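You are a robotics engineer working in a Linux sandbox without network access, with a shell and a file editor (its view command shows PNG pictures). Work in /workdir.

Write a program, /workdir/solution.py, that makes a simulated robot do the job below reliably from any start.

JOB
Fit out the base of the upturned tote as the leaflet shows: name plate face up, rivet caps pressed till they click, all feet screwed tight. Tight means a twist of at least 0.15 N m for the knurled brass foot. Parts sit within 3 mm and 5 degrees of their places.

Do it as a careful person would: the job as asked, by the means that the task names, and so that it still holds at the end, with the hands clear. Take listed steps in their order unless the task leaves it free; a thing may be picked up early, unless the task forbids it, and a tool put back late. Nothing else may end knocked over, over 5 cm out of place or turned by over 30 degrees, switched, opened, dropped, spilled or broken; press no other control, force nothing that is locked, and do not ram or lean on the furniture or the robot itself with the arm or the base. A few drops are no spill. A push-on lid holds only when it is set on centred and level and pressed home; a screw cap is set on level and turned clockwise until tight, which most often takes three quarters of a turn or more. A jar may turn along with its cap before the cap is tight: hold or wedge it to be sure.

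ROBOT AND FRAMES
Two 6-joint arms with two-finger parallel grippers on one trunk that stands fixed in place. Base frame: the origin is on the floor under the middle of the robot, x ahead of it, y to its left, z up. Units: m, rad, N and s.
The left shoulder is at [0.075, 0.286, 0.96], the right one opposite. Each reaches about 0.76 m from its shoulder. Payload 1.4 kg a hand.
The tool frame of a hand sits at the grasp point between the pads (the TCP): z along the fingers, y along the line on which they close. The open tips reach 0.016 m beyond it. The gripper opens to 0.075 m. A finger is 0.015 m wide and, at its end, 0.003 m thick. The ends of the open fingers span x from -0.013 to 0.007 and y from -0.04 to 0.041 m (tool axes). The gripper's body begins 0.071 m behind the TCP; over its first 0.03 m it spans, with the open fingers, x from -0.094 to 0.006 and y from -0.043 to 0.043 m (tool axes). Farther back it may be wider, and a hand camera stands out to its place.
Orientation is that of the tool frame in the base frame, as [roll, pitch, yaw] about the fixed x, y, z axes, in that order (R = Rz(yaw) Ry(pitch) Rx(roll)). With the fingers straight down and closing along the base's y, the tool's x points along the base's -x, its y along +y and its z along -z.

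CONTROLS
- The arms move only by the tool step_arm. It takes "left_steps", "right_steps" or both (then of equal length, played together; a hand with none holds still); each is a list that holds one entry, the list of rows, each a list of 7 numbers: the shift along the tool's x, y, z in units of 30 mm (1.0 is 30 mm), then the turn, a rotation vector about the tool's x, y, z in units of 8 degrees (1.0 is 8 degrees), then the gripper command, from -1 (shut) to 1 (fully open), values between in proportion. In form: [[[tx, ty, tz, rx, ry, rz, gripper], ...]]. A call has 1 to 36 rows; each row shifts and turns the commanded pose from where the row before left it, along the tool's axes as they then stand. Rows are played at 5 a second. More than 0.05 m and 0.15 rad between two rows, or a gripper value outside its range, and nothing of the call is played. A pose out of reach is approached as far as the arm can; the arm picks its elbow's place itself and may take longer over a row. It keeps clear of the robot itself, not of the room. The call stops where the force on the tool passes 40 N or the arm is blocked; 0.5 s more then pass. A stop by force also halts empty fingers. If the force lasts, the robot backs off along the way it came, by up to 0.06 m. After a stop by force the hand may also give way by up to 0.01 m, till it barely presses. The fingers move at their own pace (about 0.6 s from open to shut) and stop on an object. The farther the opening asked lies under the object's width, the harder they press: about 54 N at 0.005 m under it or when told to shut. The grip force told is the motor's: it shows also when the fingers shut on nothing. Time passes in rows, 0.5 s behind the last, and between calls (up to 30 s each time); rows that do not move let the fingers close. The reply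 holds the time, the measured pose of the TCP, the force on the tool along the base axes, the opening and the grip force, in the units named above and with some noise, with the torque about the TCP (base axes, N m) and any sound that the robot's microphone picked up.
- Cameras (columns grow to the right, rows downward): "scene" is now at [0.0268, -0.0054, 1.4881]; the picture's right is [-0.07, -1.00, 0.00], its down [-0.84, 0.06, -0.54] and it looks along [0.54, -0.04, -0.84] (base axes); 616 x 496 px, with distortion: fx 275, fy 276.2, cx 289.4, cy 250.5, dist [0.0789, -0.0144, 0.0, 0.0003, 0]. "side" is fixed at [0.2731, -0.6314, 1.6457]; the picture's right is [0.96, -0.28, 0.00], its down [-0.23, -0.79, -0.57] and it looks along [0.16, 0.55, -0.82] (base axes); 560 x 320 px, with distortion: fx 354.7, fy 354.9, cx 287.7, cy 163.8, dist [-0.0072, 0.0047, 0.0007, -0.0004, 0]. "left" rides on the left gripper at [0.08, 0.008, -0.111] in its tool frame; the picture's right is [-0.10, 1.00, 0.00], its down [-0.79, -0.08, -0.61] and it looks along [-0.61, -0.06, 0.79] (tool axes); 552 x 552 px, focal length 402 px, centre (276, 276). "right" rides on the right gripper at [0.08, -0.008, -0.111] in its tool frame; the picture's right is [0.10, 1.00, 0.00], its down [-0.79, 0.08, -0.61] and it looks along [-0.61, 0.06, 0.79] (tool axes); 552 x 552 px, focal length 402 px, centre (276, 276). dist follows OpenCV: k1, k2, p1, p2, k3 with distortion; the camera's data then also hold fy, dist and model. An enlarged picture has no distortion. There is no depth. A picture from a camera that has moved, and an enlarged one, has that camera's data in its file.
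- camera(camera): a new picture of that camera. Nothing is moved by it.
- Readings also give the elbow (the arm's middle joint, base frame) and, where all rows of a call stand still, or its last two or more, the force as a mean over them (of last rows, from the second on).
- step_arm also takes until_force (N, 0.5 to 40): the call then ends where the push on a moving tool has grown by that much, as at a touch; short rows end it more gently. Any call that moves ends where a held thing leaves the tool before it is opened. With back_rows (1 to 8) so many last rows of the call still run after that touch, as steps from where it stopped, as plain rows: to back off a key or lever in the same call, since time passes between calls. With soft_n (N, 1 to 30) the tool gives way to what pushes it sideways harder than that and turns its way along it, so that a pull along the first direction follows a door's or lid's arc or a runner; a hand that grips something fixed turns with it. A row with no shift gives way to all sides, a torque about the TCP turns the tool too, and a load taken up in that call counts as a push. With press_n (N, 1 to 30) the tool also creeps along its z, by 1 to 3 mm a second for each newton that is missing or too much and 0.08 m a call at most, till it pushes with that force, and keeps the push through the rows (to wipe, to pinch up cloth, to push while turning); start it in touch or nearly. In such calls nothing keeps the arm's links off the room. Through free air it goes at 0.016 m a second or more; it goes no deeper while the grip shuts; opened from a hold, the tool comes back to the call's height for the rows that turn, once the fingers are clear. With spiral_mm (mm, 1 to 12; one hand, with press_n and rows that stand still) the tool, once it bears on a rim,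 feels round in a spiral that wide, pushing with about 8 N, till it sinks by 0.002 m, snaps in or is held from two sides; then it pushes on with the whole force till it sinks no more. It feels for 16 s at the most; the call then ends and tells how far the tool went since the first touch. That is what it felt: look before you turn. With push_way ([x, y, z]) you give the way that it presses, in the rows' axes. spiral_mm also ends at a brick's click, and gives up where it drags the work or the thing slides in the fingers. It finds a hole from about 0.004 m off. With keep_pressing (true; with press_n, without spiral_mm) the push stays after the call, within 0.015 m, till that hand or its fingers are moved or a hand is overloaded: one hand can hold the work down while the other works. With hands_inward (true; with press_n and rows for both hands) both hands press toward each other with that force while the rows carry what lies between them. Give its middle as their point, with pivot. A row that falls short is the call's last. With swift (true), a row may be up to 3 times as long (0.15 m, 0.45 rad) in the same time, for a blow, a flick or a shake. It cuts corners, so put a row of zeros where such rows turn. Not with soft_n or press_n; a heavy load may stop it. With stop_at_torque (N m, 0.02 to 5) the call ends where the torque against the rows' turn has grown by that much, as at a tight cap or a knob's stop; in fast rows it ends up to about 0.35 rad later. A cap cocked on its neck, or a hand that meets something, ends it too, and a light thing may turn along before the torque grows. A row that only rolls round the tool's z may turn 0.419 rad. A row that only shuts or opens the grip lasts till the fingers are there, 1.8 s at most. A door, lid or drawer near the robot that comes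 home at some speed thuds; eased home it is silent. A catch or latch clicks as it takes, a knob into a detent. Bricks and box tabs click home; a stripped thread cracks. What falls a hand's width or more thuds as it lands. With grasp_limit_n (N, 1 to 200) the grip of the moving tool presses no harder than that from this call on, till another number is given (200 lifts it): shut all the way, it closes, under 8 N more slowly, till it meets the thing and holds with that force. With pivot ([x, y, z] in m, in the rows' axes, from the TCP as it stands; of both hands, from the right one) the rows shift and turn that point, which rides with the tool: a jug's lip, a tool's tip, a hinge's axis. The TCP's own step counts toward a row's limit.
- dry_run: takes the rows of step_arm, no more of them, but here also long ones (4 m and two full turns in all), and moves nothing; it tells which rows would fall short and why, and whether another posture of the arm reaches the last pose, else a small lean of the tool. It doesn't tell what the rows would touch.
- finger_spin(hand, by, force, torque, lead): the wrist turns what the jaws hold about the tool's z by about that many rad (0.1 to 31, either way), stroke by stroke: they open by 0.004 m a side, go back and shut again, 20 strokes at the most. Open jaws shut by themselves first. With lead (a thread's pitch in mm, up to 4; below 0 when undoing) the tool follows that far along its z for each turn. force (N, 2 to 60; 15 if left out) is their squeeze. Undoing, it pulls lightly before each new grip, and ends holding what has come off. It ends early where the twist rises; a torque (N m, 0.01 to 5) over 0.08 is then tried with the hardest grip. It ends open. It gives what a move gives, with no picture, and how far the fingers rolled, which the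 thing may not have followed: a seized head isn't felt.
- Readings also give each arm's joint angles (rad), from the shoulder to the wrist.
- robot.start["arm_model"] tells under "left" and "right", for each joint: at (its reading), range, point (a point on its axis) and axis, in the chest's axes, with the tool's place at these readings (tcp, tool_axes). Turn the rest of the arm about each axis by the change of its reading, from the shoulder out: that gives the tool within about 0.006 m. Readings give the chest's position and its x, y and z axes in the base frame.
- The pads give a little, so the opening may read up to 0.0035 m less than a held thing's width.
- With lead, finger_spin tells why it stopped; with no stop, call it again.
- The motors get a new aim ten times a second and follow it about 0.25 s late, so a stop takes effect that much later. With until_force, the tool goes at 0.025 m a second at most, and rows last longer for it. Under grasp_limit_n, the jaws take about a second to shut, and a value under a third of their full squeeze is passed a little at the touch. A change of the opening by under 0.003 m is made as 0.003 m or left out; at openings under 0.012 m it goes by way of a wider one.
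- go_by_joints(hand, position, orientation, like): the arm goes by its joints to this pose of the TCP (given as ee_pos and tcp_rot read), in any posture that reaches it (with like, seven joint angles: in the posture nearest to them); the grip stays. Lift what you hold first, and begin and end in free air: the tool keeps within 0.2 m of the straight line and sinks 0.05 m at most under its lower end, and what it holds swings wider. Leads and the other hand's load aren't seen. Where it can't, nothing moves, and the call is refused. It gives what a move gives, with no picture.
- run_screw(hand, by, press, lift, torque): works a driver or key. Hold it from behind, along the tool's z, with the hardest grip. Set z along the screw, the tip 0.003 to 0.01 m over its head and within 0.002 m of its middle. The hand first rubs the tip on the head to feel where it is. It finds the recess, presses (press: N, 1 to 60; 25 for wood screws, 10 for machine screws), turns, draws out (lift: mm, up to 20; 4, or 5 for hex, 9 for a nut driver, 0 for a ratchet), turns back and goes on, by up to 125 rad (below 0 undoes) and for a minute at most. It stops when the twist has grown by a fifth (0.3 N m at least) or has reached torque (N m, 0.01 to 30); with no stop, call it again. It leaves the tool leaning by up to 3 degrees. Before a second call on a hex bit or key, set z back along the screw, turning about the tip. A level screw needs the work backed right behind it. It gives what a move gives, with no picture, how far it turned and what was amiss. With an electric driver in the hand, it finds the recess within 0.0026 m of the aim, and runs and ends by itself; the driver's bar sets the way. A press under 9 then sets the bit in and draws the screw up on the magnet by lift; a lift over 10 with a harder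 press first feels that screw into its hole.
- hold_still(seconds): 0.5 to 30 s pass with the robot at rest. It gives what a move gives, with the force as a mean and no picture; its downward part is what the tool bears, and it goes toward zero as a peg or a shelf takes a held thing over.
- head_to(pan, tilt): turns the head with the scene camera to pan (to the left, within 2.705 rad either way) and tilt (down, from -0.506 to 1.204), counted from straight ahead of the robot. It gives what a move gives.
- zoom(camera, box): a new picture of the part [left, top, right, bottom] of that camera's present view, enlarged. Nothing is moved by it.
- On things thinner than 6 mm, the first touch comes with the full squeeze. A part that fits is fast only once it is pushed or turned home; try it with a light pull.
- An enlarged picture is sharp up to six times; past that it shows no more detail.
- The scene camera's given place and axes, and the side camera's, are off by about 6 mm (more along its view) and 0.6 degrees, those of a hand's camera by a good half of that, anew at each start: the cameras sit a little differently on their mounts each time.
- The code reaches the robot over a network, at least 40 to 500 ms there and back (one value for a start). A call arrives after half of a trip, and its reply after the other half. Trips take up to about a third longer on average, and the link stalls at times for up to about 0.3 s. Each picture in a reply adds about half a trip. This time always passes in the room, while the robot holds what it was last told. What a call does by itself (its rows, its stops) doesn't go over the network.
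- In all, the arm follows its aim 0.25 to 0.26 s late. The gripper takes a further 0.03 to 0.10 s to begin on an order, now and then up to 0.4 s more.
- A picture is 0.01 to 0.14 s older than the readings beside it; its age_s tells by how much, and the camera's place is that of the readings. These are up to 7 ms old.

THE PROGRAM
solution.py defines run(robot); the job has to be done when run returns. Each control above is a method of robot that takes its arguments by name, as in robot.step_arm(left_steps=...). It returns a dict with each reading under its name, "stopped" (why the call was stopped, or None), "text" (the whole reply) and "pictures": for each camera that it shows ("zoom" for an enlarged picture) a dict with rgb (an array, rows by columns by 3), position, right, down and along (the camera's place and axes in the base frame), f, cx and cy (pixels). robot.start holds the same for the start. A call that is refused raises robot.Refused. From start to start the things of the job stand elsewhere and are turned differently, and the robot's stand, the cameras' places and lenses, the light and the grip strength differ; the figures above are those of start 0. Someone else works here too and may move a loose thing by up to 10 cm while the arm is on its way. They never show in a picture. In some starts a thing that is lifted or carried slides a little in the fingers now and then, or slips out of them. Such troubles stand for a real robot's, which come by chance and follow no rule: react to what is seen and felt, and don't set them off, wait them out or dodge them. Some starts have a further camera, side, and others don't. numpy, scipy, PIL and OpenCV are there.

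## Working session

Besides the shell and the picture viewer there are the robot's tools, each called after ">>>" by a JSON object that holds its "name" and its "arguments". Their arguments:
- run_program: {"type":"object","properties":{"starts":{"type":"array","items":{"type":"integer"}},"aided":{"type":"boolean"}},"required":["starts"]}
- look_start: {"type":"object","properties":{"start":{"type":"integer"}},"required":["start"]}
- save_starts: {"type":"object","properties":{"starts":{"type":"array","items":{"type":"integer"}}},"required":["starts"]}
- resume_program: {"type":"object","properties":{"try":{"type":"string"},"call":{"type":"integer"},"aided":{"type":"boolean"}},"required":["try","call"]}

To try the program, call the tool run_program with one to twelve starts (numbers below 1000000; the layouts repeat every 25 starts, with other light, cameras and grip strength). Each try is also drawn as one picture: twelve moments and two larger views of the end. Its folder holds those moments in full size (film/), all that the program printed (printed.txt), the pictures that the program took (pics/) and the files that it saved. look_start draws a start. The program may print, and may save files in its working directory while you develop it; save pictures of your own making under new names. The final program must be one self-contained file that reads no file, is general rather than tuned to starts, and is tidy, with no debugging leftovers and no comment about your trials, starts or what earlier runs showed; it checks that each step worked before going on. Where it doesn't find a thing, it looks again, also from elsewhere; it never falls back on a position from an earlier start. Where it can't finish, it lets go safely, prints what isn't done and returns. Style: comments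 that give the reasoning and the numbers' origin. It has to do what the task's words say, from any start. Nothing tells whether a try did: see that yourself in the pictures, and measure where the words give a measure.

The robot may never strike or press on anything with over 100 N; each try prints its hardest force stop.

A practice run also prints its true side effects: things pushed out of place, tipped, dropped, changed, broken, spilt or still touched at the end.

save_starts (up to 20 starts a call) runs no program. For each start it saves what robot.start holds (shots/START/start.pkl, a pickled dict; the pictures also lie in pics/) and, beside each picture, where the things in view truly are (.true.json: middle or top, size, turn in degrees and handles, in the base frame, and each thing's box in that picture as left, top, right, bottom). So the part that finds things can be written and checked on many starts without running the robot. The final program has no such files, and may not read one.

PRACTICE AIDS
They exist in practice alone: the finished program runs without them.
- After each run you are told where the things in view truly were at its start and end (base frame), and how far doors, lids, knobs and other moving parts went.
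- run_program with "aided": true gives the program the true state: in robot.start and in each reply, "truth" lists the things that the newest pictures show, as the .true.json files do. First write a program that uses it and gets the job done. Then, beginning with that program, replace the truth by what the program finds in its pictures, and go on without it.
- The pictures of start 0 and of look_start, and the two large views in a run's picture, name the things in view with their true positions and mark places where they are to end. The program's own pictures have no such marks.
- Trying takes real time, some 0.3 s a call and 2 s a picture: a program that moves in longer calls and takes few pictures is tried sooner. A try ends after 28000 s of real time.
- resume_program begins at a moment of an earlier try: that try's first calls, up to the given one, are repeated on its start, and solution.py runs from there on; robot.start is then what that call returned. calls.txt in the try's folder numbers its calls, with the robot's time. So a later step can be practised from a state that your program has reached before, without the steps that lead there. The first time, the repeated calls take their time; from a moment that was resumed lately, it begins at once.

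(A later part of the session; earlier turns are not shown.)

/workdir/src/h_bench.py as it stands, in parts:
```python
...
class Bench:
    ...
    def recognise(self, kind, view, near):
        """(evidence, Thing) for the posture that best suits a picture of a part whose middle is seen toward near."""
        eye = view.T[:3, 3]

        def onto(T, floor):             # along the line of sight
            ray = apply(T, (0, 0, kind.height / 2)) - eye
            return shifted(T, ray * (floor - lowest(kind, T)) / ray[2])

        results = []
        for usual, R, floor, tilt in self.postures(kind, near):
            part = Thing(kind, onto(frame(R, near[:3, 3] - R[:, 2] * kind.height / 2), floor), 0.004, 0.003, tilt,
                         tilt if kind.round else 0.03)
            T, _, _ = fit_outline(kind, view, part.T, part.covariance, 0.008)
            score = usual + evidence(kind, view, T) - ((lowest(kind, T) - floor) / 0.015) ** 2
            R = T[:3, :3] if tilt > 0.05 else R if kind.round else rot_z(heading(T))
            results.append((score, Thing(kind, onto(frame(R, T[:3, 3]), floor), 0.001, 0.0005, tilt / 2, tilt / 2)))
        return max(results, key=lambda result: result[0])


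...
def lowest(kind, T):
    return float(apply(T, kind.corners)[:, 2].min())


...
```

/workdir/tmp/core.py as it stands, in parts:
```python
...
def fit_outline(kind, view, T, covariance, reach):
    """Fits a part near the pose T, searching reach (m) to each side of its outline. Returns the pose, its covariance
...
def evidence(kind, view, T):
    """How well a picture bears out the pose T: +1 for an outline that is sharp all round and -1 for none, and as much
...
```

```bash
cd /workdir; cat src/i_survey.py; cat dev/common.py dev/t13.py tools/build.py tmp/replay.py tmp/offl.py
```

```text
# ---------------------------------------------------------------------------------------------------------------
# Finding the bench, and calibrating on it
# ---------------------------------------------------------------------------------------------------------------
def corners_of(T, half):
    return apply(T, [(x * half[0], y * half[1], 0) for x in (-1, 1) for y in (-1, 1)])


class Survey(Hands):
    def enlarge(self, whole, points):
        """An enlarged picture from the scene camera round some points. Whole is its plain picture."""
        uv, size = whole.project(points), vec(*whole.light.shape[::-1])
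        return self.look("scene", [*np.clip(uv.min(0), 0, size - 20), *np.clip(uv.max(0), 20, size)])

    def learn_cast(self, camera, view):
        """The mat's colour, against what it is without a cast."""
        grid = np.stack(np.meshgrid(np.arange(-0.33, 0.33, 0.01), np.arange(-0.12, 0.12, 0.01), [0.0]), -1)[:, :, 0]
        uv = view.project(apply(self.calibration.place(0), grid))
        blue, yellow, hidden = (view.sample(image.astype(np.float32), uv) for image in (view.blue, view.yellow, view.hidden))
        shown = hidden == 0
        if camera not in self.casts and shown.sum() > 100:
            mat = shown & (blue > np.percentile(blue[shown], 85) - 0.12)
            self.casts[camera] = np.median(blue[mat]) - 0.25, np.median(yellow[mat]) - 0.04
            view.balance(self.casts[camera])

    def take_places(self):
        self.bench.board, self.bench.tote = self.calibration.place(0), Thing(None, self.calibration.place(1))

    def overview(self, pan=-0.1, tilt=1.0):
        for arm in self.arms.values():
            self.park(arm)
        self.call("head_to", pan=pan, tilt=tilt)
        return self.look("scene")

    @staticmethod
    def leather_patch(whole):
        """Roughly where the tote is. The patch takes in its upper band, and so is centred 11 mm under the face."""
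        leather = np.clip((-whole.blue - 0.55) / 0.25, 0, 1)
        return shifted(next(patches(whole, leather, TOTE_Z - 0.011, TOTE_HALF + 0.003, 0.003))[1], 0.011 * UP)

    def find_bench(self):
        """Finds the mat and the tote with the scene camera: first as patches of colour, then by their edges."""
        calibration = self.calibration
        for pan, tilt in ((-0.1, 1.0), (0.1, 1.1), (-0.25, 0.9)):
            whole = self.overview(pan, tilt)
            _, mat = next(patches(whole, np.clip((whole.blue + 0.4) / 0.5, 0, 1), BOARD_Z, MAT_HALF, 0.004))
            calibration.places[0] = mat[0, 3], mat[1, 3], heading(mat)
            self.learn_cast("scene", whole)
            tote = self.leather_patch(whole)
            calibration.places[1] = tote[0, 3], tote[1, 3], heading(tote)
            calibration.views = []
            calibration.measure(self.enlarge(whole, corners_of(mat, MAT_HALF + 0.03)), 0.02, 0)
            calibration.measure(self.enlarge(whole, corners_of(tote, TOTE_HALF + 0.03)), 0, 0.012)
            self.note("bench", [(fit[0], fit[3]) for view in calibration.views for fit in view.fits], calibration.places.copy())
            if all(view.fits and view.fits[0][3] >= 3 for view in calibration.views):
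                calibration.update()
                return self.take_places()
        raise Trouble("the board or the tote cannot be found")

    def find_tote(self, whole):
        """Looks whether the tote is still in its place, and if not, where it is now."""
        before = self.bench.tote.T
        for T in (before, self.leather_patch(whole)):
            view = self.enlarge(whole, corners_of(T, TOTE_HALF + 0.03))
            seam = SEAM.fit(view, inv(view.T) @ T, 0.012)
            if seam and seam[2] >= 3:
                T = view.T @ seam[0]
                middle = view.on_level(view.project(T[:3, 3]), TOTE_Z)
                self.bench.tote = Thing(None, flat(*middle, heading(before) + wrap(heading(T) - heading(before), np.pi)))
                self.last_eye = None
                return

    def stances(self):
        """(arm, joint angles, camera's pose) drawn from all over the arms' reach, to choose views from."""
        draw, stances = np.random.default_rng(0).uniform, []
        for arm in list(self.arms.values()) * 2500:
            radius, inward, z, yaw, lean = draw((0.16, -0.5, 0.80, -2.2, -0.45), (0.62, 1.1, 1.06, 2.2, 0.8))
            azimuth = -np.sign(arm.base[1]) * inward
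            P = frame(attitude(azimuth + yaw, lean), (*(arm.base[:2] + radius * rot_z(azimuth)[:2, 0]), z))
            q = arm.solve(P, margin=0.12)
            if q is not None:
                stances.append((arm, q, P @ arm.camera_in_tool))
        return stances

    def in_sight(self, cameras, points):
        """For each pose of a hand's camera and each point: whether it shows, from no flatter than 30 degrees. The open
        fingers and their rail hide what lies under 0.17 of the focal length above the picture's middle, but for a gap."""
        rays = points - cameras[:, None, :3, 3]
        x, y, z = np.moveaxis(rays @ cameras[:, :3, :3], -1, 0)
        free = (np.abs(x) < 0.62 * z) & (y > -0.62 * z) & (y < np.where(np.abs(x) < 0.17 * z, 0.3, -0.17) * z)
        steep = -rays[..., 2] > 0.5 * np.linalg.norm(rays, axis=-1)
        return free & steep & ~self.bench.behind_tote(cameras[:, :3, 3], points)

    def go_to_view(self, merits):
        """Takes the best stance that is clear of everything, and returns its arm and its place in the list."""
        for i in np.argsort(-merits)[:300]:
            arm, q, _ = self.stances[i]
            if np.isfinite(merits[i]) and gap(arm_hull(arm, q, JAW_OPEN), self.obstacles(arm)) > 0.025:
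                if plan_route(arm, q, self.obstacles(arm), JAW_OPEN) is not None:
                    self.travel(arm, q)
                    self.jaws(arm, JAW_OPEN)
                    return arm, i
        return None, None

    def viewpoints(self, arm):
        """Stances well clear of everything, each with what its views of the mat and the seam would tell of the arm."""
        boxes, options = self.obstacles(arm), []
        for _, q, camera in [stance for stance in self.stances if stance[0] is arm][:900]:
            if q[2] < 0.7 or gap(arm_hull(arm, q, JAW_OPEN), boxes) < 0.05:
                continue
            eye, J, told = camera[:3, 3], Calibration.sensitivity(stance_at(arm, q), camera), []
            for i, target in enumerate(Calibration.TARGETS):
                points = apply(self.calibration.place(i), target.points[:, 1:])
                X = apply(inv(camera), points)
                marks = np.c_[target.points[:, 0], X[:, :2] / X[:, 2:]][self.in_sight(camera[None], points)[0]]
                told.append(J.T @ target.information(marks, inv(camera) @ self.calibration.place(i), arm.lens[0]) @ J)
            rays = apply(camera @ inv(arm.camera_in_tool), [TIP_CORNER + (0, y, 0) for y in (-0.05, 0.05)]) - eye
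            ground, face = (eye + rays * (z - eye[2]) / np.minimum(rays[:, 2:], -1e-3) for z in (TABLE_Z, TOTE_Z))
            on_leather = (np.abs(apply(inv(self.bench.tote.T), face)[:, :2]) < TOTE_HALF - 0.01).all(1)
            on_wood = [self.bench.inside_board(p) < -0.02 and 0.25 < p[0] < 0.7 and -0.6 < p[1] < 0.4 for p in ground]
            if (on_leather | on_wood & ~self.bench.behind_tote(eye[None], ground)[0]).all():
                told[1] += np.diag([0] * 10 + [1e7] * 3 + [0] * 3)      # the fingertips will show, to 0.3 mm
            options.append((q, told[0], told[0] + told[1]))
        return options

    def calibrate(self, arm):
        """Looks from eight stances or more, each time from the one that tells most. The first three go by the mat alone,
        since the tote has a second seam 2 cm under the first, which an arm that is 5 degrees off would mistake for it."""
        calibration, options = self.calibration, self.viewpoints(arm)
        columns = calibration.COLUMNS[arm.hand]
        self.jaws(arm, JAW_OPEN)
        for k in range(14):
            doubt = calibration.covariance[columns, columns]
            gains = [np.linalg.slogdet(np.eye(16) + doubt @ option[1 if k < 3 else 2])[1] for option in options]
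            try:
                self.travel(arm, options.pop(int(np.argmax(gains)))[0])
            except Trouble:
                continue
            self.call("hold_still", seconds=0.5)
            view = self.look(arm.hand)
            self.learn_cast(arm.hand, view)
            rays = fingertips(view, inv(arm.camera_in_tool), arm.width)
            if rays is not None:
                calibration.tips.append((arm, arm.width, rays))
            calibration.measure(view, *((0.025, 0) if k < 3 else (0.02, 0.01)))
            calibration.update()
            self.note("view", k, [(fit[0], fit[3]) for fit in view.fits], rays is not None, round(max(gains), 1))
            if k >= 7 and any(tip[0] is arm for tip in calibration.tips):
                break
        for reach in (0.008, 0.004):
            for view in calibration.views:
                calibration.measure(view, reach * 1.5, reach)
            calibration.update()
        self.take_places()

    def clues(self, view):
        """(contrast, kind, pose) of the patches in a picture that have the colour and size of a missing part."""
        bench, clues = self.bench, []
        for kind in bench.missing():
            image = cv2.morphologyEx(kind.likeness(view.blue, view.yellow).astype(np.float32), cv2.MORPH_OPEN, np.ones((3, 3)))
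            for floor in (BOARD_Z if kind.round else REST_Z, TOTE_Z):
                found = patches(view, image, floor + kind.height / 2, kind.half * (0.7 if kind.round else 0.95),
                                0.0015 if kind.round else 0.003)
                for contrast, T in itertools.islice(itertools.takewhile(lambda patch: patch[0] > 0.2, found), 30):
                    x, y, _ = apply(inv(bench.board), T[:3, 3])
                    over_tote = (np.abs(apply(inv(bench.tote.T), T[:3, 3])[:2]) < TOTE_HALF).all()
                    if (over_tote if floor == TOTE_Z else abs(x) < 0.5 and -0.215 < y < 0.24
                            and not bench.behind_tote(view.T[None, :3, 3], T[None, :3, 3]).any()):
                        clues.append((contrast, kind, T))
        return clues

    def inspect(self, kind, T):
        """Looks closely at a place where a part may lie, from a second side if in doubt. Returns whether it was there."""
        cameras = np.array([camera for _, _, camera in self.stances])
        rays = T[:3, 3] - cameras[:, :3, 3]
        distance = np.linalg.norm(rays, axis=1)
        merits = (-5 * np.abs(distance - 0.15 - kind.half[0] / 2) - np.abs(rays[:, 2] / distance + 0.75)
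                  - [0.1 * np.abs(q - arm.q).max() for arm, q, _ in self.stances])
        merits[~self.in_sight(cameras, corners_of(shifted(T, -kind.height / 2 * UP), kind.half + 0.008)).all(1)] = -np.inf
        best = (-1.0, None)
        for _ in range(2):
            arm, i = self.go_to_view(merits)
            if arm is None:
                break
            result = self.bench.recognise(kind, self.look_at(arm, kind, shifted(T, -kind.height / 2 * UP), 0.018), T)
            self.note("inspect", kind.name, arm.hand, round(result[0], 2), result[1].T[:3, 3], round(np.degrees(result[1].tilt)))
            best = max(best, result, key=lambda result: result[0])
            if not 0.25 < best[0] < 0.85:
                break
            merits += np.minimum(np.linalg.norm(rays / distance[:, None] - unit(rays[i]), axis=1), 0.6)
        if best[0] > 0.6 and not self.bench.taken(best[1].middle):
            self.bench.loose.append(best[1])
            return True
        return False

    def search(self):
        """Looks for the missing parts: with the scene camera, then with the hands where the tote has hidden the most.
        The longer a part stays missing, the fainter the clues that are followed up."""
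        bench, cameras = self.bench, np.array([camera for _, _, camera in self.stances])
        whole = self.overview()
        self.find_tote(whole)
        view = self.enlarge(whole, corners_of(bench.board, BOARD_HALF + 0.08))
        grid = apply(bench.board, list(itertools.product(np.arange(-0.46, 0.47, 0.02), np.arange(-0.2, 0.23, 0.02), [0.003])))
        unseen = np.array([1.0 if bench.inside_board(p) > -0.04 else 0.2 for p in grid])
        unseen *= np.where(bench.behind_tote(view.T[None, :3, 3], grid)[0], 1, 0.03)
        clues, tried, shown = [], [], None
        for least in (0.42, 0.42, 0.42, 0.36, 0.36, 0.3, 0.3, 0.25, 0.25, 0.2):
            clues += self.clues(view)
            for contrast, kind, T in sorted(clues, key=lambda clue: -clue[0]):
                fresh = all(other is not kind or norm(T[:2, 3] - p) > 0.012 or contrast > was + 0.15 for was, other, p in tried)
                if contrast > least and kind in bench.missing() and fresh and not bench.taken(T[:3, 3]):
                    tried.append((contrast, kind, T[:2, 3]))
                    self.inspect(kind, T)
            if not bench.missing():
                return
            if shown is None:
                shown = np.vstack([self.in_sight(some, grid) & (np.linalg.norm(grid - some[:, None, :3, 3], axis=-1) < 0.42)
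                                   for some in np.array_split(cameras, 20)])
            arm, i = self.go_to_view(shown @ unseen)
            if arm is None:
                return
            self.note("search", arm.hand, round(shown[i] @ unseen, 1), round(shown.any(0) @ unseen, 1))
            unseen *= np.where(shown[i], 0.1, 1)
            view = self.look(arm.hand)
import pickle, time
np.set_printoptions(precision=4,suppress=True,linewidth=200)
class Spy:
    """keeps the truth and the pictures"""
    def __init__(s,robot): s.r=robot; s.start=robot.start; s.Refused=robot.Refused; s.things=list(robot.start.get('truth') or []); s.n=0; s.pic=None
    def __getattr__(s,name):
        def f(**k):
            r=getattr(s.r,name)(**k); s.n+=1
            if r.get('truth'): s.things=r['truth']
            if r.get('pictures'): s.pic=list(r['pictures'].values())[0]
            return r
        return f
def draw(kind,view,T,img=None,col=(0,255,0),k=1):
    img=cv2.resize(view.rgb[...,::-1],None,fx=k,fy=k,interpolation=cv2.INTER_CUBIC) if img is None else img
    C=inv(view.T)@T
    for u,v in np.clip((view.pixels(apply(C,outline(kind,view,C)[0]))+0.5)*k-0.5,-1e4,1e4): cv2.circle(img,(int(u*16),int(v*16)),10,col,-1,cv2.LINE_AA,4)
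    return img
class Dev(Work):
    verbose=False
    def __init__(s,robot):
        super().__init__(Spy(robot)); s.log=[]; s.off=s.all=None
    def look(s,camera,box=None):
        view=super().look(camera,box); arm=s.arms.get(camera); s.view=view
        s.log.append(dict(n=s.robot.n,cam=camera,box=box,pic=s.robot.pic,T=view.T,truth=s.robot.things,tote=s.bench.tote and s.bench.tote.T,H=s.H if s.held else None,
                          M=inv(arm.camera_in_tool) if arm else None,q=arm and arm.q,way=arm and arm.way,cast=s.casts.get(camera),width=arm.width if arm else None))
        return view
    def note(s,*w):
        if w[0] in ('tote','held') and not s.verbose: return
        if w[0]=='dab': w=w+(s.tr(s.held.kind.name,(s.view.T@inv(s.view.stance[0].camera_in_tool))[:3,3]) or [0]*4)[1:4] if isinstance(s.tr(s.held.kind.name),tuple) else w
        print(s.robot.n,*[(x*1000).round(1).tolist() if isinstance(x,np.ndarray) else x for x in w])
    def find(s,name,near=None,things=None):
        L=[t for t in (things or s.robot.things) if name in t['name']]
        if near is not None: L.sort(key=lambda t:norm(np.array(t['centre'])[:2]-near[:2]))
        return L[0] if L else None
    def tr(s,name,near=None):
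        t=s.find(name,near); b=s.find('bag')
        if not t or not b: return None
        return name,(apply(inv(flat(*b['centre'][:2],TOTE_Z,rad(b['yaw']))),t['centre'])*1000).round(1).tolist(),round(t['yaw']-b['yaw'],1),t['tilt'],'bag',b['centre'],b['yaw'],b['tilt']
    def say(s,arm,tag=''):
        ex=[l for l in s.reply['text'].split('\n') if not any(l.startswith(x) for x in('time','left_','right_','chest','head','left joints','right joints','stops so'))]
        T=arm.tool
        print(s.robot.n,tag,s.reply['time'],T[:3,3],'z',T[:3,2].round(3),'yaw',round(np.degrees(np.arctan2(-T[0,1],T[1,1])),1),'F',arm.force,'T',arm.torque,'w',arm.width,arm.squeeze,ex)
    def shot(s,tag):
        v=s.view; img=None
        for k,at in s.bench.landmarks()+s.bench.fitted: img=draw(k,v,s.bench.tote.T@at,img,(255,0,0),k=2)
        if s.held: img=draw(s.held.kind,v,v.T@inv(v.stance[0].camera_in_tool)@s.H,img,k=2)
        cv2.imwrite(f'{s.robot.n:04d}_{tag}.jpg',img)
    def from_truth(s,things):
        b=s.bench; g=lambda n:[t for t in things if n in t['name']]
        t=g('plate')[0]; P=s.off@flat(*t['centre'][:2],REST_Z,rad(t['yaw']))
        b.loose=[Thing(PLATE,P,.004,.001,.005,.02)]+[Thing(RUNNER,s.off@flat(*t['centre'][:2],REST_Z,rad(t['yaw'])),.004,.001,.005,.02) for t in g('runner')]
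        for k in (FOOT,CAP):
            for t in g(k.name):
                T=flat(*t['centre'][:2],BOARD_Z if t['centre'][2]>0.751 else TABLE_Z,0)
                if t['tilt']>170: T=T@frame(rot([np.pi,0,0]),(0,0,k.height))
                elif t['tilt']>10:
                    d=np.sign(t['centre'][0]-b.board[0,3]); T=frame(rot([0,d*rad(t['tilt']),0]),t['centre'])@frame(p=(0,0,-k.height/2))
                b.loose.append(Thing(k,s.off@T,.004,.001,0.005 if t['tilt'] in (0,180) else 0.1,0))
    def startup(s,hands):
        s.all={(t['name'],tuple(t['centre'])):t for t in s.robot.things}
        s.find_bench()
        for h in hands:
            a=s.arms[h]; s.calibrate(a)
            print(h,np.degrees(a.error[:10]).round(2),(a.error[10:13]*1000).round(1),np.degrees(a.error[13:]).round(2),'places',s.calibration.places.ravel(),np.round(s.calibration.misfits,1))
        for l in s.log: s.all.update({(t['name'],tuple(t['centre'])):t for t in l['truth']})
        s.all=list(s.all.values())
        if s.all:
            t=s.find('bag',None,s.all); T=s.bench.tote.T; T0=flat(*t['centre'][:2],TOTE_Z,heading(T)+wrap(rad(t['yaw'])-heading(T),np.pi))
            s.off=T@inv(T0); s.from_truth(s.all); print(s.robot.n,'off',T[:3,3]-T0[:3,3],heading(s.off))
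        s.keep(); pickle.dump(s.calibration,open('cal.pkl','wb')) if 0 else 0
    def keep(s,name='state'):
        d=dict(err={h:a.error for h,a in s.arms.items()},mount={h:a.mount for h,a in s.arms.items()},jaw={h:a.jaw for h,a in s.arms.items()},scene=s.calibration.scene,places=s.calibration.places,off=s.off,all=s.all,
               board=s.bench.board,tote=(s.bench.tote.T,s.bench.tote.covariance),casts=s.casts,loose=[(p.kind.name,p.T,p.covariance) for p in s.bench.loose],fitted=[(k.name,T) for k,T in s.bench.fitted],
               held=s.held and (s.held.kind.name,s.held.T,s.held.covariance),H=s.H)
        pickle.dump(d,open(name+'.pkl','wb')); print('kept',name,'at call',s.robot.n)
    def save(s): pickle.dump(s.log,open('log.pkl','wb')); pickle.dump({k:v for k,v in s.robot.start.items()},open('start.pkl','wb'))
    def restore(s,path):
        d=pickle.load(open(f'/workdir/runs/{path}.pkl','rb')); c=s.calibration; b=s.bench; K={k.name:k for k in (FOOT,CAP,PLATE,RUNNER)}
        def thing(n,T,cov): t=Thing(K.get(n),T); t.covariance=cov; return t
        for h,a in s.arms.items(): a.error=d['err'][h]; a.mount=d['mount'][h]; a.jaw=d['jaw'][h]
        c.scene=d['scene']; c.places=d['places']; s.off=d['off']; s.all=d['all']
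        b.board=d['board']; b.tote=thing(None,*d['tote']); s.casts=d['casts']; b.loose=[thing(*p) for p in d['loose']]; b.fitted=[(K[n],T) for n,T in d['fitted']]
        s.held=d['held'] and thing(*d['held']); s.H=d['H']
    def direct(s,part,seat):
        B={a:s.obstacles(a,part) for a in s.arms.values()}; memo={}
        def onward(a,H):
            key=(a,round(lean_in_hand(H),2)) if part.kind.round else (a,H.round(3).tobytes())
            if key not in memo: memo[key]=seat_stance(a,part.kind,H,seat,s.bench.tote.T,B[a])[0]
            return memo[key]
        c,(a,grip)=plan_grip(list(s.arms.values()),part.kind,part.T,B,onward)
        print('plan',part.kind.name,a.hand,round(c,2),'lean',np.degrees(lean_in_hand(inv(grip(part.T))@part.T)).round())
        s.pick(a,part,grip); s.say(a,'picked'); s.shot('held'); s.note('gripped',part.T[:3,3],'seen',s.H[:3,3])
        c,S=seat_stance(a,part.kind,s.H,seat,s.bench.tote.T,s.obstacles(a)); print('seat',c)
        s.set_on(a,S); s.sink(a,S,4); s.see_held(a,s.see_tote(a)); s.note('sunk',s.holes(a,S)); s.say(a,'set'); s.shot('set'); print(s.tr(part.kind.name,a.tool[:3,3]))
        return a,S
def run(robot):
    s=Dev(robot)
    try:
        t0=time.process_time(); s.startup(['left','right']); print('cpu',time.process_time()-t0); b=s.bench
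        b.loose=[]; s.search(); print(s.robot.n,'cpu',time.process_time()-t0,'missing',[k.name for k in b.missing()])
        s.all=list({(t['name'],tuple(t['centre'])):t for l in s.log for t in l['truth']}.values())
        for p in b.loose:
            m=apply(inv(s.off)@p.T,(0,0,p.kind.height/2)); t=s.find(p.kind.name,m,s.all)
            print(p.kind.name,m,((m-t['centre'])*1000).round(1),round(np.degrees(p.tilt)),t['tilt'])
        s.keep('found')
    finally: s.save()
import glob,sys
src=''.join(open(f).read() for f in sorted(glob.glob('/workdir/src/*.py')))
open('/workdir/tmp/core.py','w').write(src)
if len(sys.argv)>1:
    src+='\n\n'+''.join(open(f).read() for f in sys.argv[1:])
open('/workdir/solution.py','w').write(src)
import sys,pickle,time; sys.path.insert(0,'/workdir/tmp')
import core
from core import *
np.set_printoptions(precision=3,suppress=True,linewidth=200)
class Fake:
    def __init__(s,start): s.start=start
def load(run,state='state'):
    L=pickle.load(open(f'/workdir/runs/{run}/log.pkl','rb')); st=pickle.load(open(f'/workdir/runs/{run}/start.pkl','rb'))
    s=Work(Fake(st)); d=pickle.load(open(f'/workdir/runs/{run}/{state}.pkl','rb'))
    for h,a in s.arms.items(): a.error=d['err'][h]
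    s.calibration.scene=d['scene']; s.calibration.places=d['places']; s.casts=d['casts']; s.take_places(); s.d=d
    return s,L
def view_of(s,l):
    v=View(l['pic']); v.balance(s.casts.get(l['cam'],(0,0))); v.stance=None
    if l['cam'] in s.arms:
        a=s.arms[l['cam']]; v.stance=stance_at(a,l['q'],l['way']); v.hidden=finger_mask(v,inv(a.camera_in_tool),l['width'])
    v.T=s.calibration.camera(v); return v
import sys,pickle,time,json,glob; sys.path.insert(0,'/workdir/tmp')
from core import *
np.set_printoptions(precision=3,suppress=True)
def truth(s):
    seen={}
    for f in glob.glob(f'shots/{s}/pics/*.true.json'):
        for t in json.load(open(f))['things']: seen[(t['name'],tuple(t['centre']))]=t
    return list(seen.values())
def bench_of(TT):
    g=lambda n:[t for t in TT if n in t['name']]
    b=Bench(); t=g('bag')[0]; b.tote=Thing(None,flat(*t['centre'][:2],TOTE_Z,rad(t['yaw'])))
    t=g('plate')[0]; P=flat(*t['centre'][:2],REST_Z,rad(t['yaw'])); b.board=P@frame(p=(-0.245,-0.075,0))
    b.loose=[Thing(PLATE,P)]+[Thing(RUNNER,flat(*t['centre'][:2],REST_Z,rad(t['yaw']))) for t in g('runner')]
    for k in (FOOT,CAP):
        for t in g(k.name): b.loose.append(Thing(k,flat(*t['centre'][:2],BOARD_Z if t['centre'][2]>0.751 else TABLE_Z,0)))
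    return b
```

```bash
cd /workdir; ls tmp/*.py | tail -30; ls -t tmp/*.py | head -3 | xargs tail -n +1 | head -120
```

```text
tmp/chk.py
tmp/chk2.py
tmp/chk3.py
tmp/chk4.py
tmp/chk5.py
tmp/chk6.py
tmp/col.py
tmp/core.py
tmp/db1.py
tmp/db2.py
tmp/find1.py
tmp/find2.py
tmp/fit1.py
tmp/hand.py
tmp/mat.py
tmp/mat2.py
tmp/offl.py
tmp/q.py
tmp/qz.py
tmp/replay.py
tmp/shape.py
tmp/st1.py
tmp/study.py
tmp/study2.py
tmp/study3.py
tmp/v1.py
tmp/v2.py
tmp/vis0.py
tmp/ws.py
tmp/ws2.py
==> tmp/core.py <==
import functools
import itertools

import cv2
import numpy as np
from scipy.optimize import least_squares
from scipy.spatial.transform import Rotation

HANDS = ("left", "right")
UP = np.array([0.0, 0.0, 1.0])
rad = np.radians


def vec(*values):
    return np.array(values, float)


def norm(v):
    return float(np.linalg.norm(v))


def unit(v):
    return np.asarray(v, float) / np.linalg.norm(v)


def rot(rotvec):
    return cv2.Rodrigues(np.asarray(rotvec, float))[0]


def rot_z(angle):
    return rot([0.0, 0.0, angle])


def rotvec(R):
    return Rotation.from_matrix(R).as_rotvec()


def frame(R=None, p=(0.0, 0.0, 0.0)):
    T = np.eye(4)
    if R is not None:
        T[:3, :3] = R
    T[:3, 3] = p
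    return T


def flat(x, y, z, yaw):
    """A level frame."""
    return frame(rot_z(yaw), (x, y, z))


def inv(T):
    return frame(T[:3, :3].T, -T[:3, :3].T @ T[:3, 3])


def apply(T, points):
    return np.asarray(points, float) @ T[:3, :3].T + T[:3, 3]


def nudge(x):
    """The small motion of a 6-vector: shift, then rotation vector."""
    return frame(rot(x[3:6]), x[:3])


def unnudge(T):
    return np.r_[T[:3, 3], rotvec(T[:3, :3])]


def shifted(T, by):
    return frame(T[:3, :3], T[:3, 3] + by)


def heading(T):
    return float(np.arctan2(T[1, 0], T[0, 0]))


def wrap(angle, period=2 * np.pi):
    return (angle + period / 2) % period - period / 2


# ---------------------------------------------------------------------------------------------------------------
# Sizes of the bench, the kit and the hand (m), measured in enlarged pictures. Where things stand is always looked up.
# ---------------------------------------------------------------------------------------------------------------
TABLE_Z = 0.740
BOARD_Z = 0.749
REST_Z = 0.757                      # top of the slats on which the plate and the runners wait
TOTE_Z = 0.8745                     # leather face of the tote; the tote's frame lies in its middle, x along its length
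BOARD_HALF = vec(0.370, 0.150)
MAT_HALF = vec(0.368, 0.1458)       # the blue mat on the board
TOTE_HALF = vec(0.120, 0.060)
PLINTH_HALF = vec(0.135, 0.078)     # the wooden plate under the tote
STITCH_HALF = vec(0.1142, 0.0545)   # the white seam round the leather face
STUDS = [vec(x, y, 0.0) for x in (0.086, -0.086) for y in (0.037, -0.037)]
POSTS = [vec(x, 0.0, 0.0) for x in (0.031, -0.031)]
# In the board's frame (x along it to the robot's right): the four slats, and the room behind it that the leaflet takes.
FIXTURES = ([(0.245 + x, 0.075, (0.005, 0.025), REST_Z) for x in (-0.02, 0.02)]
            + [(-0.255 + x, 0.045, (0.005, 0.068), REST_Z) for x in (-0.059, 0.059)] + [(0, 0.45, (0.6, 0.2), 1.03)])

JAW_OPEN = 0.075
TIP_Z = 0.016                       # the fingers end this far beyond the TCP
TIP_CORNER = vec(0.007, 0.0016, 0.0135)  # corner of a fingertip nearest to the camera; y counts from the pad's face
DOWN = np.diag([-1.0, 1.0, -1.0])   # fingers down, camera on the robot's side


# ---------------------------------------------------------------------------------------------------------------
# Pictures
# ---------------------------------------------------------------------------------------------------------------
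class View:
    """One picture, its camera, and colour maps that shadows hardly change.

    blue   = log(B/R): about -0.8 on leather, -0.5 on wood, 0 on grey things, +0.25 on the mat.
    yellow = log(G/R) - 0.42 blue: near 0 on all of those and 0.1 to 0.25 on brass.
    """

    def __init__(self, picture):
        self.rgb = np.asarray(picture["rgb"])
        axes = np.array([picture["right"], picture["down"], picture["along"]], float).T
        self.told = frame(Rotation.from_matrix(axes).as_matrix(), picture["position"])
        self.T = self.told              # replaced by the calibrated pose where there is one
        self.f = float(picture["f"])xargs: tail: terminated by signal 13
```

```bash
cd /workdir; python3 - <<'E'
p='src/h_bench.py'; s=open(p).read()
s=s.replace("""            T, _, _ = fit_outline(kind, view, part.T, part.covariance, 0.008)
            score = usual + evidence(kind, view, T) - ((lowest(kind, T) - floor) / 0.015) ** 2
""","""            T, _, share = fit_outline(kind, view, part.T, part.covariance, 0.008)
            score = usual + (evidence(kind, view, T) if kind.round else 2.2 * share - 0.9) - ((lowest(kind, T) - floor) / 0.015) ** 2
""")
open(p,'w').write(s)
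E
python3 tools/build.py dev/common.py dev/t13.py
```

```text
(no output)
```

>>> {"name": "run_program", "arguments": {"starts": [0,4,9,10], "aided": true}}

```text
start 0: the program ran to its end; ended at 540 s after 189 calls; force stops 0; side effects: none; picture: runs/029_start0/film.png
truly, at the start (base frame, m): upturned tote bag middle [0.546, -0.061, 0.818], turned 11.0 degrees; leather runner middle [0.5, 0.167, 0.759], turned -93.0 degrees; leather runner middle [0.566, 0.164, 0.759], turned -93.0 degrees; brass name plate middle [0.539, -0.335, 0.758], turned -93.0 degrees; rivet cap middle [0.503, -0.25, 0.754], turned -39.0 degrees; rivet cap middle [0.497, -0.442, 0.754], turned 101.0 degrees; knurled brass foot middle [0.303, 0.128, 0.748], turned -172.0 degrees; knurled brass foot middle [0.333, -0.077, 0.757], turned 146.0 degrees; knurled brass foot middle [0.313, -0.142, 0.752], turned -161.0 degrees; knurled brass foot middle [0.475, -0.211, 0.757], turned 61.0 degrees; tote job board middle [0.476, -0.087, 0.748], turned -93.0 degrees
truly, at the end (base frame, m): upturned tote bag middle [0.546, -0.061, 0.818], turned 11.0 degrees; leather runner middle [0.5, 0.167, 0.759], turned -93.0 degrees; leather runner middle [0.566, 0.164, 0.759], turned -93.0 degrees; brass name plate middle [0.539, -0.335, 0.758], turned -93.0 degrees; rivet cap middle [0.503, -0.25, 0.754], turned -39.0 degrees; rivet cap middle [0.497, -0.442, 0.754], turned 101.0 degrees; knurled brass foot middle [0.303, 0.128, 0.748], turned -172.0 degrees; knurled brass foot middle [0.333, -0.077, 0.757], turned 146.0 degrees; knurled brass foot middle [0.313, -0.142, 0.752], turned -161.0 degrees; knurled brass foot middle [0.475, -0.211, 0.757], turned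 61.0 degrees; tote job board middle [0.476, -0.087, 0.748], turned -93.0 degrees
), (1, 2)] False 8.6
51 view 5 [(0, 3), (1, 3)] True 7.7
54 view 6 [(0, 3), (1, 3)] False 6.3
57 view 7 [(0, 3), (1, 3)] False 5.5
right [ 1.28 -0.32 -1.05  0.78  0.12 -1.64  0.05  0.22  0.18 -0.12] [ 0.3 -0.6 -1.7] [ 0.02 -0.14 -0.23] places [ 0.4696 -0.0775 -1.5959  0.5412 -0.0505 -2.9264] [0.9 0.6 0.6 1.  4.8 3.7 5.9 2.2 1.8 1.5 3.8 0.3 2.4 2.7 2.2 4.5 4.9 3.9 6.3 1.3 3.5 2.3 2.7 3.2 2.8 2.1 1.8 2.  2.3 0.7 0.5 0.6 0.3 0.4 0.3 0.4 0.9 0.4 0.5]
57 off [-0.0048  0.0105  0.    ] 0.023173815098442862
kept state at call 57
cpu 20.566286014
65 inspect plate right 0.58 [534.9, -326.1, 757.0] 0
68 inspect plate right 0.29 [538.8, -327.7, 757.0] 0
73 inspect runner left 1.05 [493.3, 181.7, 749.0] 0
76 inspect runner left 0.92 [559.2, 178.6, 749.0] 0
79 inspect foot left 0.88 [313.6, -142.4, 745.6] 30
84 inspect foot right 1.15 [471.2, -203.2, 749.0] 0
89 inspect foot left 1.0 [332.0, -74.6, 749.0] 0
93 inspect cap right 1.29 [497.4, -242.3, 749.0] 0
97 inspect foot left 1.3 [295.4, 125.0, 755.7] 180
101 inspect cap right 1.56 [497.8, -435.2, 749.0] 0
103 search right 37.6 87.0
108 search left 20.3 53.2
112 search right 7.2 35.0
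117 inspect plate right -0.05 [538.4, -304.0, 757.0] 0
119 search right 5.1 28.5
123 search left 4.7 23.9
128 inspect plate right -0.65 [310.1, -95.3, 757.0] 0
131 search left 4.2 19.6
136 inspect plate left -0.8 [326.6, -89.4, 757.0] 0
139 search right 4.1 15.9
143 inspect plate right -0.58 [314.4, -100.6, 757.0] 0
147 inspect plate right -0.21 [534.5, -353.8, 757.0] 0
149 search right 2.4 12.2
152 search right 2.1 10.0
156 inspect plate right -0.65 [316.7, -39.2, 757.0] 0
160 inspect plate right -0.77 [494.4, -220.0, 749.0] 0
163 inspect plate right -0.71 [313.8, -90.3, 740.0] 0
166 inspect plate right -0.76 [352.8, -60.4, 749.0] 0
172 inspect plate left -0.85 [319.6, -46.3, 740.0] 0
177 inspect plate right -0.66 [458.6, -231.5, 757.0] 0
180 inspect plate right -0.69 [502.2, -208.8, 757.0] 0
185 inspect plate left -0.79 [288.0, -141.9, 740.0] 0
188 search left 1.8 8.1
189 cpu 35.625911687 missing ['plate']
runner [0.5035 0.1722 0.7515] [ 3.5  5.2 -7.5] 0 0
runner [0.5693 0.1676 0.7515] [ 3.3  3.6 -7.5] 0 0
foot [ 0.3123 -0.1477  0.7523] [-0.7 -5.7  0.3] 30 32
foot [ 0.4725 -0.212   0.7569] [-2.5 -1.  -0.1] 0 0
foot [ 0.3363 -0.0803  0.7569] [ 3.3 -3.3 -0.1] 0 0
cap [ 0.4978 -0.2517  0.754 ] [-5.2 -1.7  0. ] 0 0
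foot [0.3044 0.1201 0.7479] [ 1.4 -7.9 -0.1] 180 180
cap [ 0.4937 -0.4447  0.754 ] [-3.3 -2.7  0. ] 0 0
kept found at call 189

start 4: the program ran to its end; ended at 302 s after 108 calls; force stops 0; side effects: none; picture: runs/029_start4/film.png
truly, at the start (base frame, m): upturned tote bag middle [0.452, -0.117, 0.818], turned -91.0 degrees; leather runner middle [0.447, 0.158, 0.759], turned -91.0 degrees; leather runner middle [0.513, 0.157, 0.759], turned -91.0 degrees; brass name plate middle [0.505, -0.343, 0.758], turned -91.0 degrees; rivet cap middle [0.428, -0.454, 0.754], turned -19.0 degrees; knurled brass foot middle [0.581, 0.131, 0.757], turned 20.0 degrees; knurled brass foot middle [0.61, -0.049, 0.748], turned 121.0 degrees; knurled brass foot middle [0.324, -0.345, 0.757], turned 179.0 degrees; knurled brass foot middle [0.332, -0.286, 0.757], turned -16.0 degrees; tote job board middle [0.432, -0.097, 0.748], turned -91.0 degrees
truly, at the end (base frame, m): upturned tote bag middle [0.452, -0.117, 0.818], turned -91.0 degrees; leather runner middle [0.447, 0.158, 0.759], turned -91.0 degrees; leather runner middle [0.513, 0.157, 0.759], turned -91.0 degrees; brass name plate middle [0.505, -0.343, 0.758], turned -91.0 degrees; rivet cap middle [0.554, -0.006, 0.754], turned 130.0 degrees; rivet cap middle [0.428, -0.454, 0.754], turned -19.0 degrees; knurled brass foot middle [0.581, 0.131, 0.757], turned 20.0 degrees; knurled brass foot middle [0.61, -0.049, 0.748], turned 121.0 degrees; knurled brass foot middle [0.413, -0.359, 0.757], turned 164.0 degrees; knurled brass foot middle [0.332, -0.286, 0.757], turned -16.0 degrees; tote leaflet middle [0.722, -0.106, 0.873], turned -92.0 degrees; tote job board middle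 [0.432, -0.097, 0.748], turned -91.0 degrees
6 bench [(0, 4), (1, 4)] [[430.0, -114.0, -1570.8], [454.0, -129.0, -1570.8]]
10 view 0 [(0, 3)] False 37.0
13 view 1 [(0, 2)] False 20.8
16 view 2 [(0, 3)] True 16.2
19 view 3 [(0, 3), (1, 3)] False 13.6
22 view 4 [(0, 2)] True 9.6
25 view 5 [(0, 3), (1, 4)] False 9.2
28 view 6 [(0, 2), (1, 3)] False 8.2
31 view 7 [(0, 2), (1, 3)] False 8.1
left [ 0.32  0.65 -1.28  1.68  2.21 -1.    0.02  0.02  0.58 -0.12] [-1.4  0.9 -4.4] [ 0.04 -0.09  0.09] places [ 0.4299 -0.0964 -1.5825  0.4504 -0.1175 -1.5814] [2.6 0.5 0.4 2.2 8.2 2.1 1.9 3.3 2.7 2.9 0.7 3.  2.9 4.4 4.1 5.7 2.4 0.4 0.2 0.8 0.5]
36 view 0 [(0, 3)] False 37.2
39 view 1 [(0, 3)] False 20.2
42 view 2 [(0, 2)] False 10.9
45 view 3 [(0, 3), (1, 1)] False 16.5
48 view 4 [(0, 3), (1, 3)] False 14.0
51 view 5 [(0, 3)] True 11.3
54 view 6 [(0, 3), (1, 3)] False 7.1
57 view 7 [(0, 3), (1, 3)] False 6.1
right [-1.   -0.61  0.31  2.6   0.22 -1.17  0.07  0.08  0.39 -0.14] [  0.5  -3.8 -12.8] [ 0.03  0.02 -0.48] places [ 0.4229 -0.1017 -1.5992  0.4437 -0.1228 -1.5976] [3.6 0.6 0.7 2.9 8.2 2.  2.3 2.7 2.6 3.3 0.9 2.2 3.3 4.9 4.  5.9 2.4 9.2 3.7 2.7 3.5 2.6 0.8 3.3 5.1 5.9 3.1 3.5 5.1 4.7 0.3 0.5 0.7 0.8 0.4 3.9]
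57 off [-0.0083 -0.0058  0.    ] -0.009380740360163562
kept state at call 57
cpu 20.12120487
65 inspect runner left 0.99 [508.3, 152.2, 757.0] 0
69 inspect plate right 0.84 [490.0, -353.1, 757.0] 0
72 inspect plate right 0.31 [490.4, -352.3, 757.0] 0
76 inspect runner left 0.86 [441.9, 155.6, 757.0] 0
80 inspect foot right -0.69 [298.8, -351.0, 749.0] 0
84 inspect foot right 1.11 [319.5, -289.6, 749.0] 0
88 inspect foot left 1.08 [574.4, 126.6, 749.0] 0
92 inspect cap right 1.34 [410.1, -464.0, 749.0] 0
94 search right 49.4 145.1
98 inspect foot right 1.05 [397.8, -369.6, 749.0] 0
101 search left 32.0 100.6
105 inspect cap left 1.07 [545.5, -10.3, 749.0] 0
108 inspect foot left 1.18 [598.1, -51.7, 755.7] 180
108 cpu 29.047112940999998 missing []
runner [0.514  0.1586 0.7595] [1.  1.6 0.5] 0 0
plate [ 0.5004 -0.3469  0.7585] [-4.6 -3.9  0.5] 0 0
runner [0.4477 0.1613 0.7595] [0.7 3.3 0.5] 0 0
foot [ 0.3294 -0.285   0.7568] [-2.6  1.  -0.2] 0 0
foot [0.5803 0.1335 0.7568] [-0.7  2.5 -0.2] 0 0
cap [ 0.4216 -0.4585  0.754 ] [-6.4 -4.5 -0. ] 0 0
foot [ 0.4084 -0.3643  0.7568] [-4.6 -5.3 -0.2] 0 0
cap [ 0.5528 -0.0036  0.754 ] [-1.2  2.4 -0. ] 0 0
foot [ 0.6057 -0.0446  0.7478] [-4.3  4.4 -0.2] 180 180
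kept found at call 108

start 9: the program ran to its end; ended at 489 s after 194 calls; force stops 0; side effects: none; picture: runs/029_start9/film.png
truly, at the start (base frame, m): upturned tote bag middle [0.445, -0.111, 0.818], turned -93.0 degrees; leather runner middle [0.45, 0.164, 0.759], turned -93.0 degrees; leather runner middle [0.516, 0.161, 0.759], turned -93.0 degrees; brass name plate middle [0.49, -0.338, 0.758], turned -93.0 degrees; rivet cap middle [0.598, -0.101, 0.745], turned 158.0 degrees; rivet cap middle [0.444, -0.376, 0.754], turned 124.0 degrees; knurled brass foot middle [0.392, 0.253, 0.757], turned 6.0 degrees; knurled brass foot middle [0.59, -0.01, 0.752], turned 126.0 degrees; knurled brass foot middle [0.418, -0.272, 0.757], turned 76.0 degrees; knurled brass foot middle [0.561, -0.229, 0.757], turned 84.0 degrees; tote job board middle [0.426, -0.09, 0.748], turned -93.0 degrees
truly, at the end (base frame, m): upturned tote bag middle [0.445, -0.111, 0.818], turned -93.0 degrees; leather runner middle [0.45, 0.164, 0.759], turned -93.0 degrees; leather runner middle [0.516, 0.161, 0.759], turned -93.0 degrees; brass name plate middle [0.49, -0.338, 0.758], turned -93.0 degrees; rivet cap middle [0.598, -0.101, 0.745], turned 158.0 degrees; rivet cap middle [0.444, -0.376, 0.754], turned 124.0 degrees; knurled brass foot middle [0.392, 0.253, 0.757], turned 6.0 degrees; knurled brass foot middle [0.59, -0.01, 0.752], turned 126.0 degrees; knurled brass foot middle [0.418, -0.272, 0.757], turned 76.0 degrees; knurled brass foot middle [0.561, -0.229, 0.757], turned 84.0 degrees; tote job board middle [0.426, -0.09, 0.748], turned -93.0 degrees
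w 7 [(0, 2), (1, 3)] False 6.1
right [-0.47 -0.6  -2.68  1.12  1.54  2.72  0.06  0.63  0.26 -0.08] [ 2.  -0.2 -0.2] [ 0.04  0.   -0.22] places [ 0.4232 -0.0942 -1.6301  0.4432 -0.1157 -1.6289] [2.7 0.8 2.1 3.6 3.8 1.6 3.1 2.4 1.9 2.8 2.7 1.7 3.  5.2 1.4 5.4 1.9 4.4 4.1 2.6 5.3 1.9 2.4 4.7 3.2 5.4 4.8 3.3 5.1 1.3 1.  2.4 1.7 1.9 1.7]
65 off [-0.0018 -0.0047  0.    ] -0.005731033502202954
kept state at call 65
cpu 20.152039402
73 inspect runner left 0.96 [456.0, 158.2, 749.0] 0
76 inspect runner left 1.02 [519.6, 160.4, 749.0] 0
80 inspect plate right 0.45 [484.0, -345.9, 757.0] 0
83 inspect plate right 0.15 [483.3, -344.1, 757.0] 0
87 inspect foot left 1.13 [396.3, 250.8, 749.0] 0
91 inspect foot right 1.14 [411.6, -276.9, 749.0] 0
94 inspect cap right 1.49 [442.2, -381.9, 749.0] 0
96 search right 47.2 145.1
101 inspect cap left 0.04 [596.2, -112.3, 747.7] 95
105 inspect foot right 1.1 [551.7, -238.3, 749.0] 0
108 search left 30.7 102.6
112 inspect foot left 0.98 [582.5, -14.2, 746.7] 37
117 inspect cap right -0.14 [668.0, -49.4, 747.0] 87
120 search right 23.0 74.9
124 inspect cap right 1.02 [589.5, -110.6, 740.0] 0
127 search right 15.9 54.2
132 inspect plate right -0.7 [489.6, -306.1, 757.0] 0
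135 search right 10.9 39.9
139 search left 8.1 30.0
143 search right 5.5 22.7
147 inspect plate right -0.36 [483.2, -322.1, 757.0] 0
150 inspect plate right -0.76 [464.6, -325.6, 749.0] 0
153 inspect plate right -0.75 [512.7, -336.9, 749.0] 0
156 inspect plate right -0.83 [471.6, -299.7, 757.0] 0
159 search left 3.2 17.8
162 search left 2.5 14.9
167 inspect plate left -0.56 [591.2, -47.2, 740.0] 0
171 inspect plate right -0.65 [568.9, -205.4, 740.0] 0
174 inspect plate right -0.63 [388.3, -256.8, 757.0] 0
178 inspect plate left -0.66 [601.5, 9.5, 740.0] 0
181 inspect plate left -0.7 [616.7, -30.6, 740.0] 0
185 inspect plate right -0.8 [463.7, -369.5, 749.0] 0
188 inspect plate right -0.44 [408.6, -259.7, 757.0] 0
191 inspect plate right -0.75 [584.0, -219.8, 740.0] 0
193 search right 2.5 12.6
194 cpu 36.911170702999996 missing ['plate']
runner [0.4562 0.163  0.7515] [ 6.2 -1.  -7.5] 0 0
runner [0.5198 0.1655 0.7515] [ 3.8  4.5 -7.5] 0 0
foot [0.3959 0.2552 0.7568] [ 3.9  2.2 -0.2] 0 0
foot [ 0.4143 -0.2724  0.7568] [-3.7 -0.4 -0.2] 0 0
cap [ 0.4455 -0.3773  0.754 ] [ 1.5 -1.3 -0. ] 0 0
foot [ 0.5542 -0.233   0.7568] [-6.8 -4.  -0.2] 0 0
foot [ 0.5884 -0.0084  0.7529] [-1.6  1.6  0.9] 37 36
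cap [ 0.5912 -0.1051  0.745 ] [-6.8 -4.1 -0. ] 0 180
kept found at call 194

start 10: the program ran to its end; ended at 380 s after 150 calls; force stops 0; side effects: none; picture: runs/029_start10/film.png
truly, at the start (base frame, m): upturned tote bag middle [0.395, -0.07, 0.818], turned -90.0 degrees; leather runner middle [0.387, 0.205, 0.759], turned -90.0 degrees; leather runner middle [0.453, 0.205, 0.759], turned -90.0 degrees; brass name plate middle [0.45, -0.295, 0.758], turned -90.0 degrees; rivet cap middle [0.203, -0.222, 0.745], turned 79.0 degrees; rivet cap middle [0.467, -0.387, 0.754], turned 170.0 degrees; knurled brass foot middle [0.52, 0.035, 0.757], turned 148.0 degrees; knurled brass foot middle [0.34, 0.283, 0.757], turned 45.0 degrees; knurled brass foot middle [0.544, -0.09, 0.748], turned -11.0 degrees; knurled brass foot middle [0.266, -0.193, 0.757], turned 160.0 degrees; tote job board middle [0.375, -0.05, 0.748], turned -90.0 degrees; tote leaflet middle [0.696, -0.063, 0.873], turned -93.0 degrees
truly, at the end (base frame, m): upturned tote bag middle [0.395, -0.07, 0.818], turned -90.0 degrees; leather runner middle [0.387, 0.205, 0.759], turned -90.0 degrees; leather runner middle [0.453, 0.205, 0.759], turned -90.0 degrees; brass name plate middle [0.45, -0.295, 0.758], turned -90.0 degrees; rivet cap middle [0.203, -0.222, 0.745], turned 79.0 degrees; rivet cap middle [0.467, -0.387, 0.754], turned 170.0 degrees; knurled brass foot middle [0.52, 0.035, 0.757], turned 148.0 degrees; knurled brass foot middle [0.25, 0.281, 0.757], turned 34.0 degrees; knurled brass foot middle [0.544, -0.09, 0.748], turned -11.0 degrees; knurled brass foot middle [0.266, -0.193, 0.757], turned 160.0 degrees; tote job board middle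 [0.375, -0.05, 0.748], turned -90.0 degrees
4 -1.    0.91  1.64  0.01 -0.11  0.68 -0.11] [  2.1  -0.  -13.3] [-0.34  0.1  -0.27] places [ 0.3838 -0.0507 -1.57    0.4053 -0.0714 -1.5686] [2.2 0.6 0.7 2.  3.6 4.5 7.2 3.  0.7 2.  0.8 1.6 2.3 1.2 2.5 1.  3.2 1.6 0.4]
36 view 0 [(0, 3)] False 36.2
39 view 1 [(0, 3)] False 20.7
43 view 2 [(0, 2)] False 11.1
46 view 3 [(0, 3), (1, 3)] False 14.9
49 view 4 [(0, 2), (1, 3)] False 12.4
52 view 5 [(0, 3), (1, 2)] False 10.1
55 view 6 [(0, 1), (1, 3)] False 9.2
58 view 7 [(0, 1)] False 8.9
61 view 8 [(0, 1), (1, 4)] False 8.5
64 view 9 [(0, 2), (1, 1)] False 8.0
67 view 10 [(0, 1)] False 7.3
70 view 11 [(0, 1)] False 7.1
73 view 12 [(0, 2), (1, 1)] False 6.9
76 view 13 [(0, 1)] False 6.4
right [-0.53 -0.42  0.21  0.4   1.76  1.31  0.04 -0.08  0.51 -0.1 ] [-4.1 -3.5  6.4] [-0.05 -0.15 -0.03] places [ 0.3775 -0.0559 -1.5852  0.3987 -0.0764 -1.5852] [2.8 0.6 0.7 2.5 3.8 4.  8.4 2.7 0.8 2.5 1.3 3.4 2.1 1.1 3.  1.  2.9 5.3 2.1 2.6 2.2 2.9 2.  1.2 2.6 1.3 1.  0.9 3.4 1.6 0.3 3.3 1.3 0.8 2.2 1.2 0.9 0.1 2.  1.8 0.3]
76 off [ 0.0037 -0.0064  0.    ] -0.014392615571674261
kept state at call 76
cpu 21.9019009
84 inspect runner left 0.86 [458.9, 201.1, 757.0] 0
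88 inspect plate right 0.97 [448.3, -304.3, 757.0] 0
92 inspect runner left 0.91 [397.7, 202.2, 749.0] 0
95 inspect foot left -0.41 [358.0, 279.8, 760.9] 96
99 inspect foot right 1.14 [267.0, -197.2, 749.0] 0
102 inspect cap right 1.28 [202.8, -225.2, 750.0] 180
105 inspect cap right 1.59 [465.6, -396.9, 749.0] 0
107 search right 47.2 129.6
111 inspect foot right 1.1 [547.5, -97.7, 740.0] 0
114 search left 33.6 87.1
118 search right 13.0 56.8
123 inspect foot right -0.33 [538.7, -76.9, 740.0] 0
125 search right 12.0 45.2
128 search right 6.9 34.4
132 inspect foot right -0.29 [545.0, -108.9, 760.6] 94
136 inspect foot left 0.87 [523.9, 27.2, 749.0] 0
140 inspect foot right -0.25 [472.0, -83.0, 886.1] 94
143 search left 4.7 28.2
146 search left 3.7 23.9
150 inspect foot left 1.1 [258.1, 279.6, 749.0] 0
150 cpu 31.808072582999998 missing []
runner [0.4512 0.2084 0.7595] [-1.8  3.4  0.5] 0 0
plate [ 0.4479 -0.2972  0.7585] [-2.1 -2.2  0.5] 0 0
runner [0.39   0.2086 0.7515] [ 3.   3.6 -7.5] 0 0
foot [ 0.265  -0.1927  0.7569] [-1.   0.3 -0.1] 0 0
cap [ 0.2013 -0.2216  0.745 ] [-1.7  0.4  0. ] 180 180
cap [ 0.4665 -0.3895  0.754 ] [-0.5 -2.5  0. ] 0 0
foot [ 0.5441 -0.0891  0.7479] [ 0.1  0.9 -0.1] 0 0
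foot [0.5187 0.0354 0.7569] [-1.3  0.4 -0.1] 0 0
foot [0.2492 0.284  0.7569] [-0.8  3.  -0.1] 0 0
kept found at call 150
```

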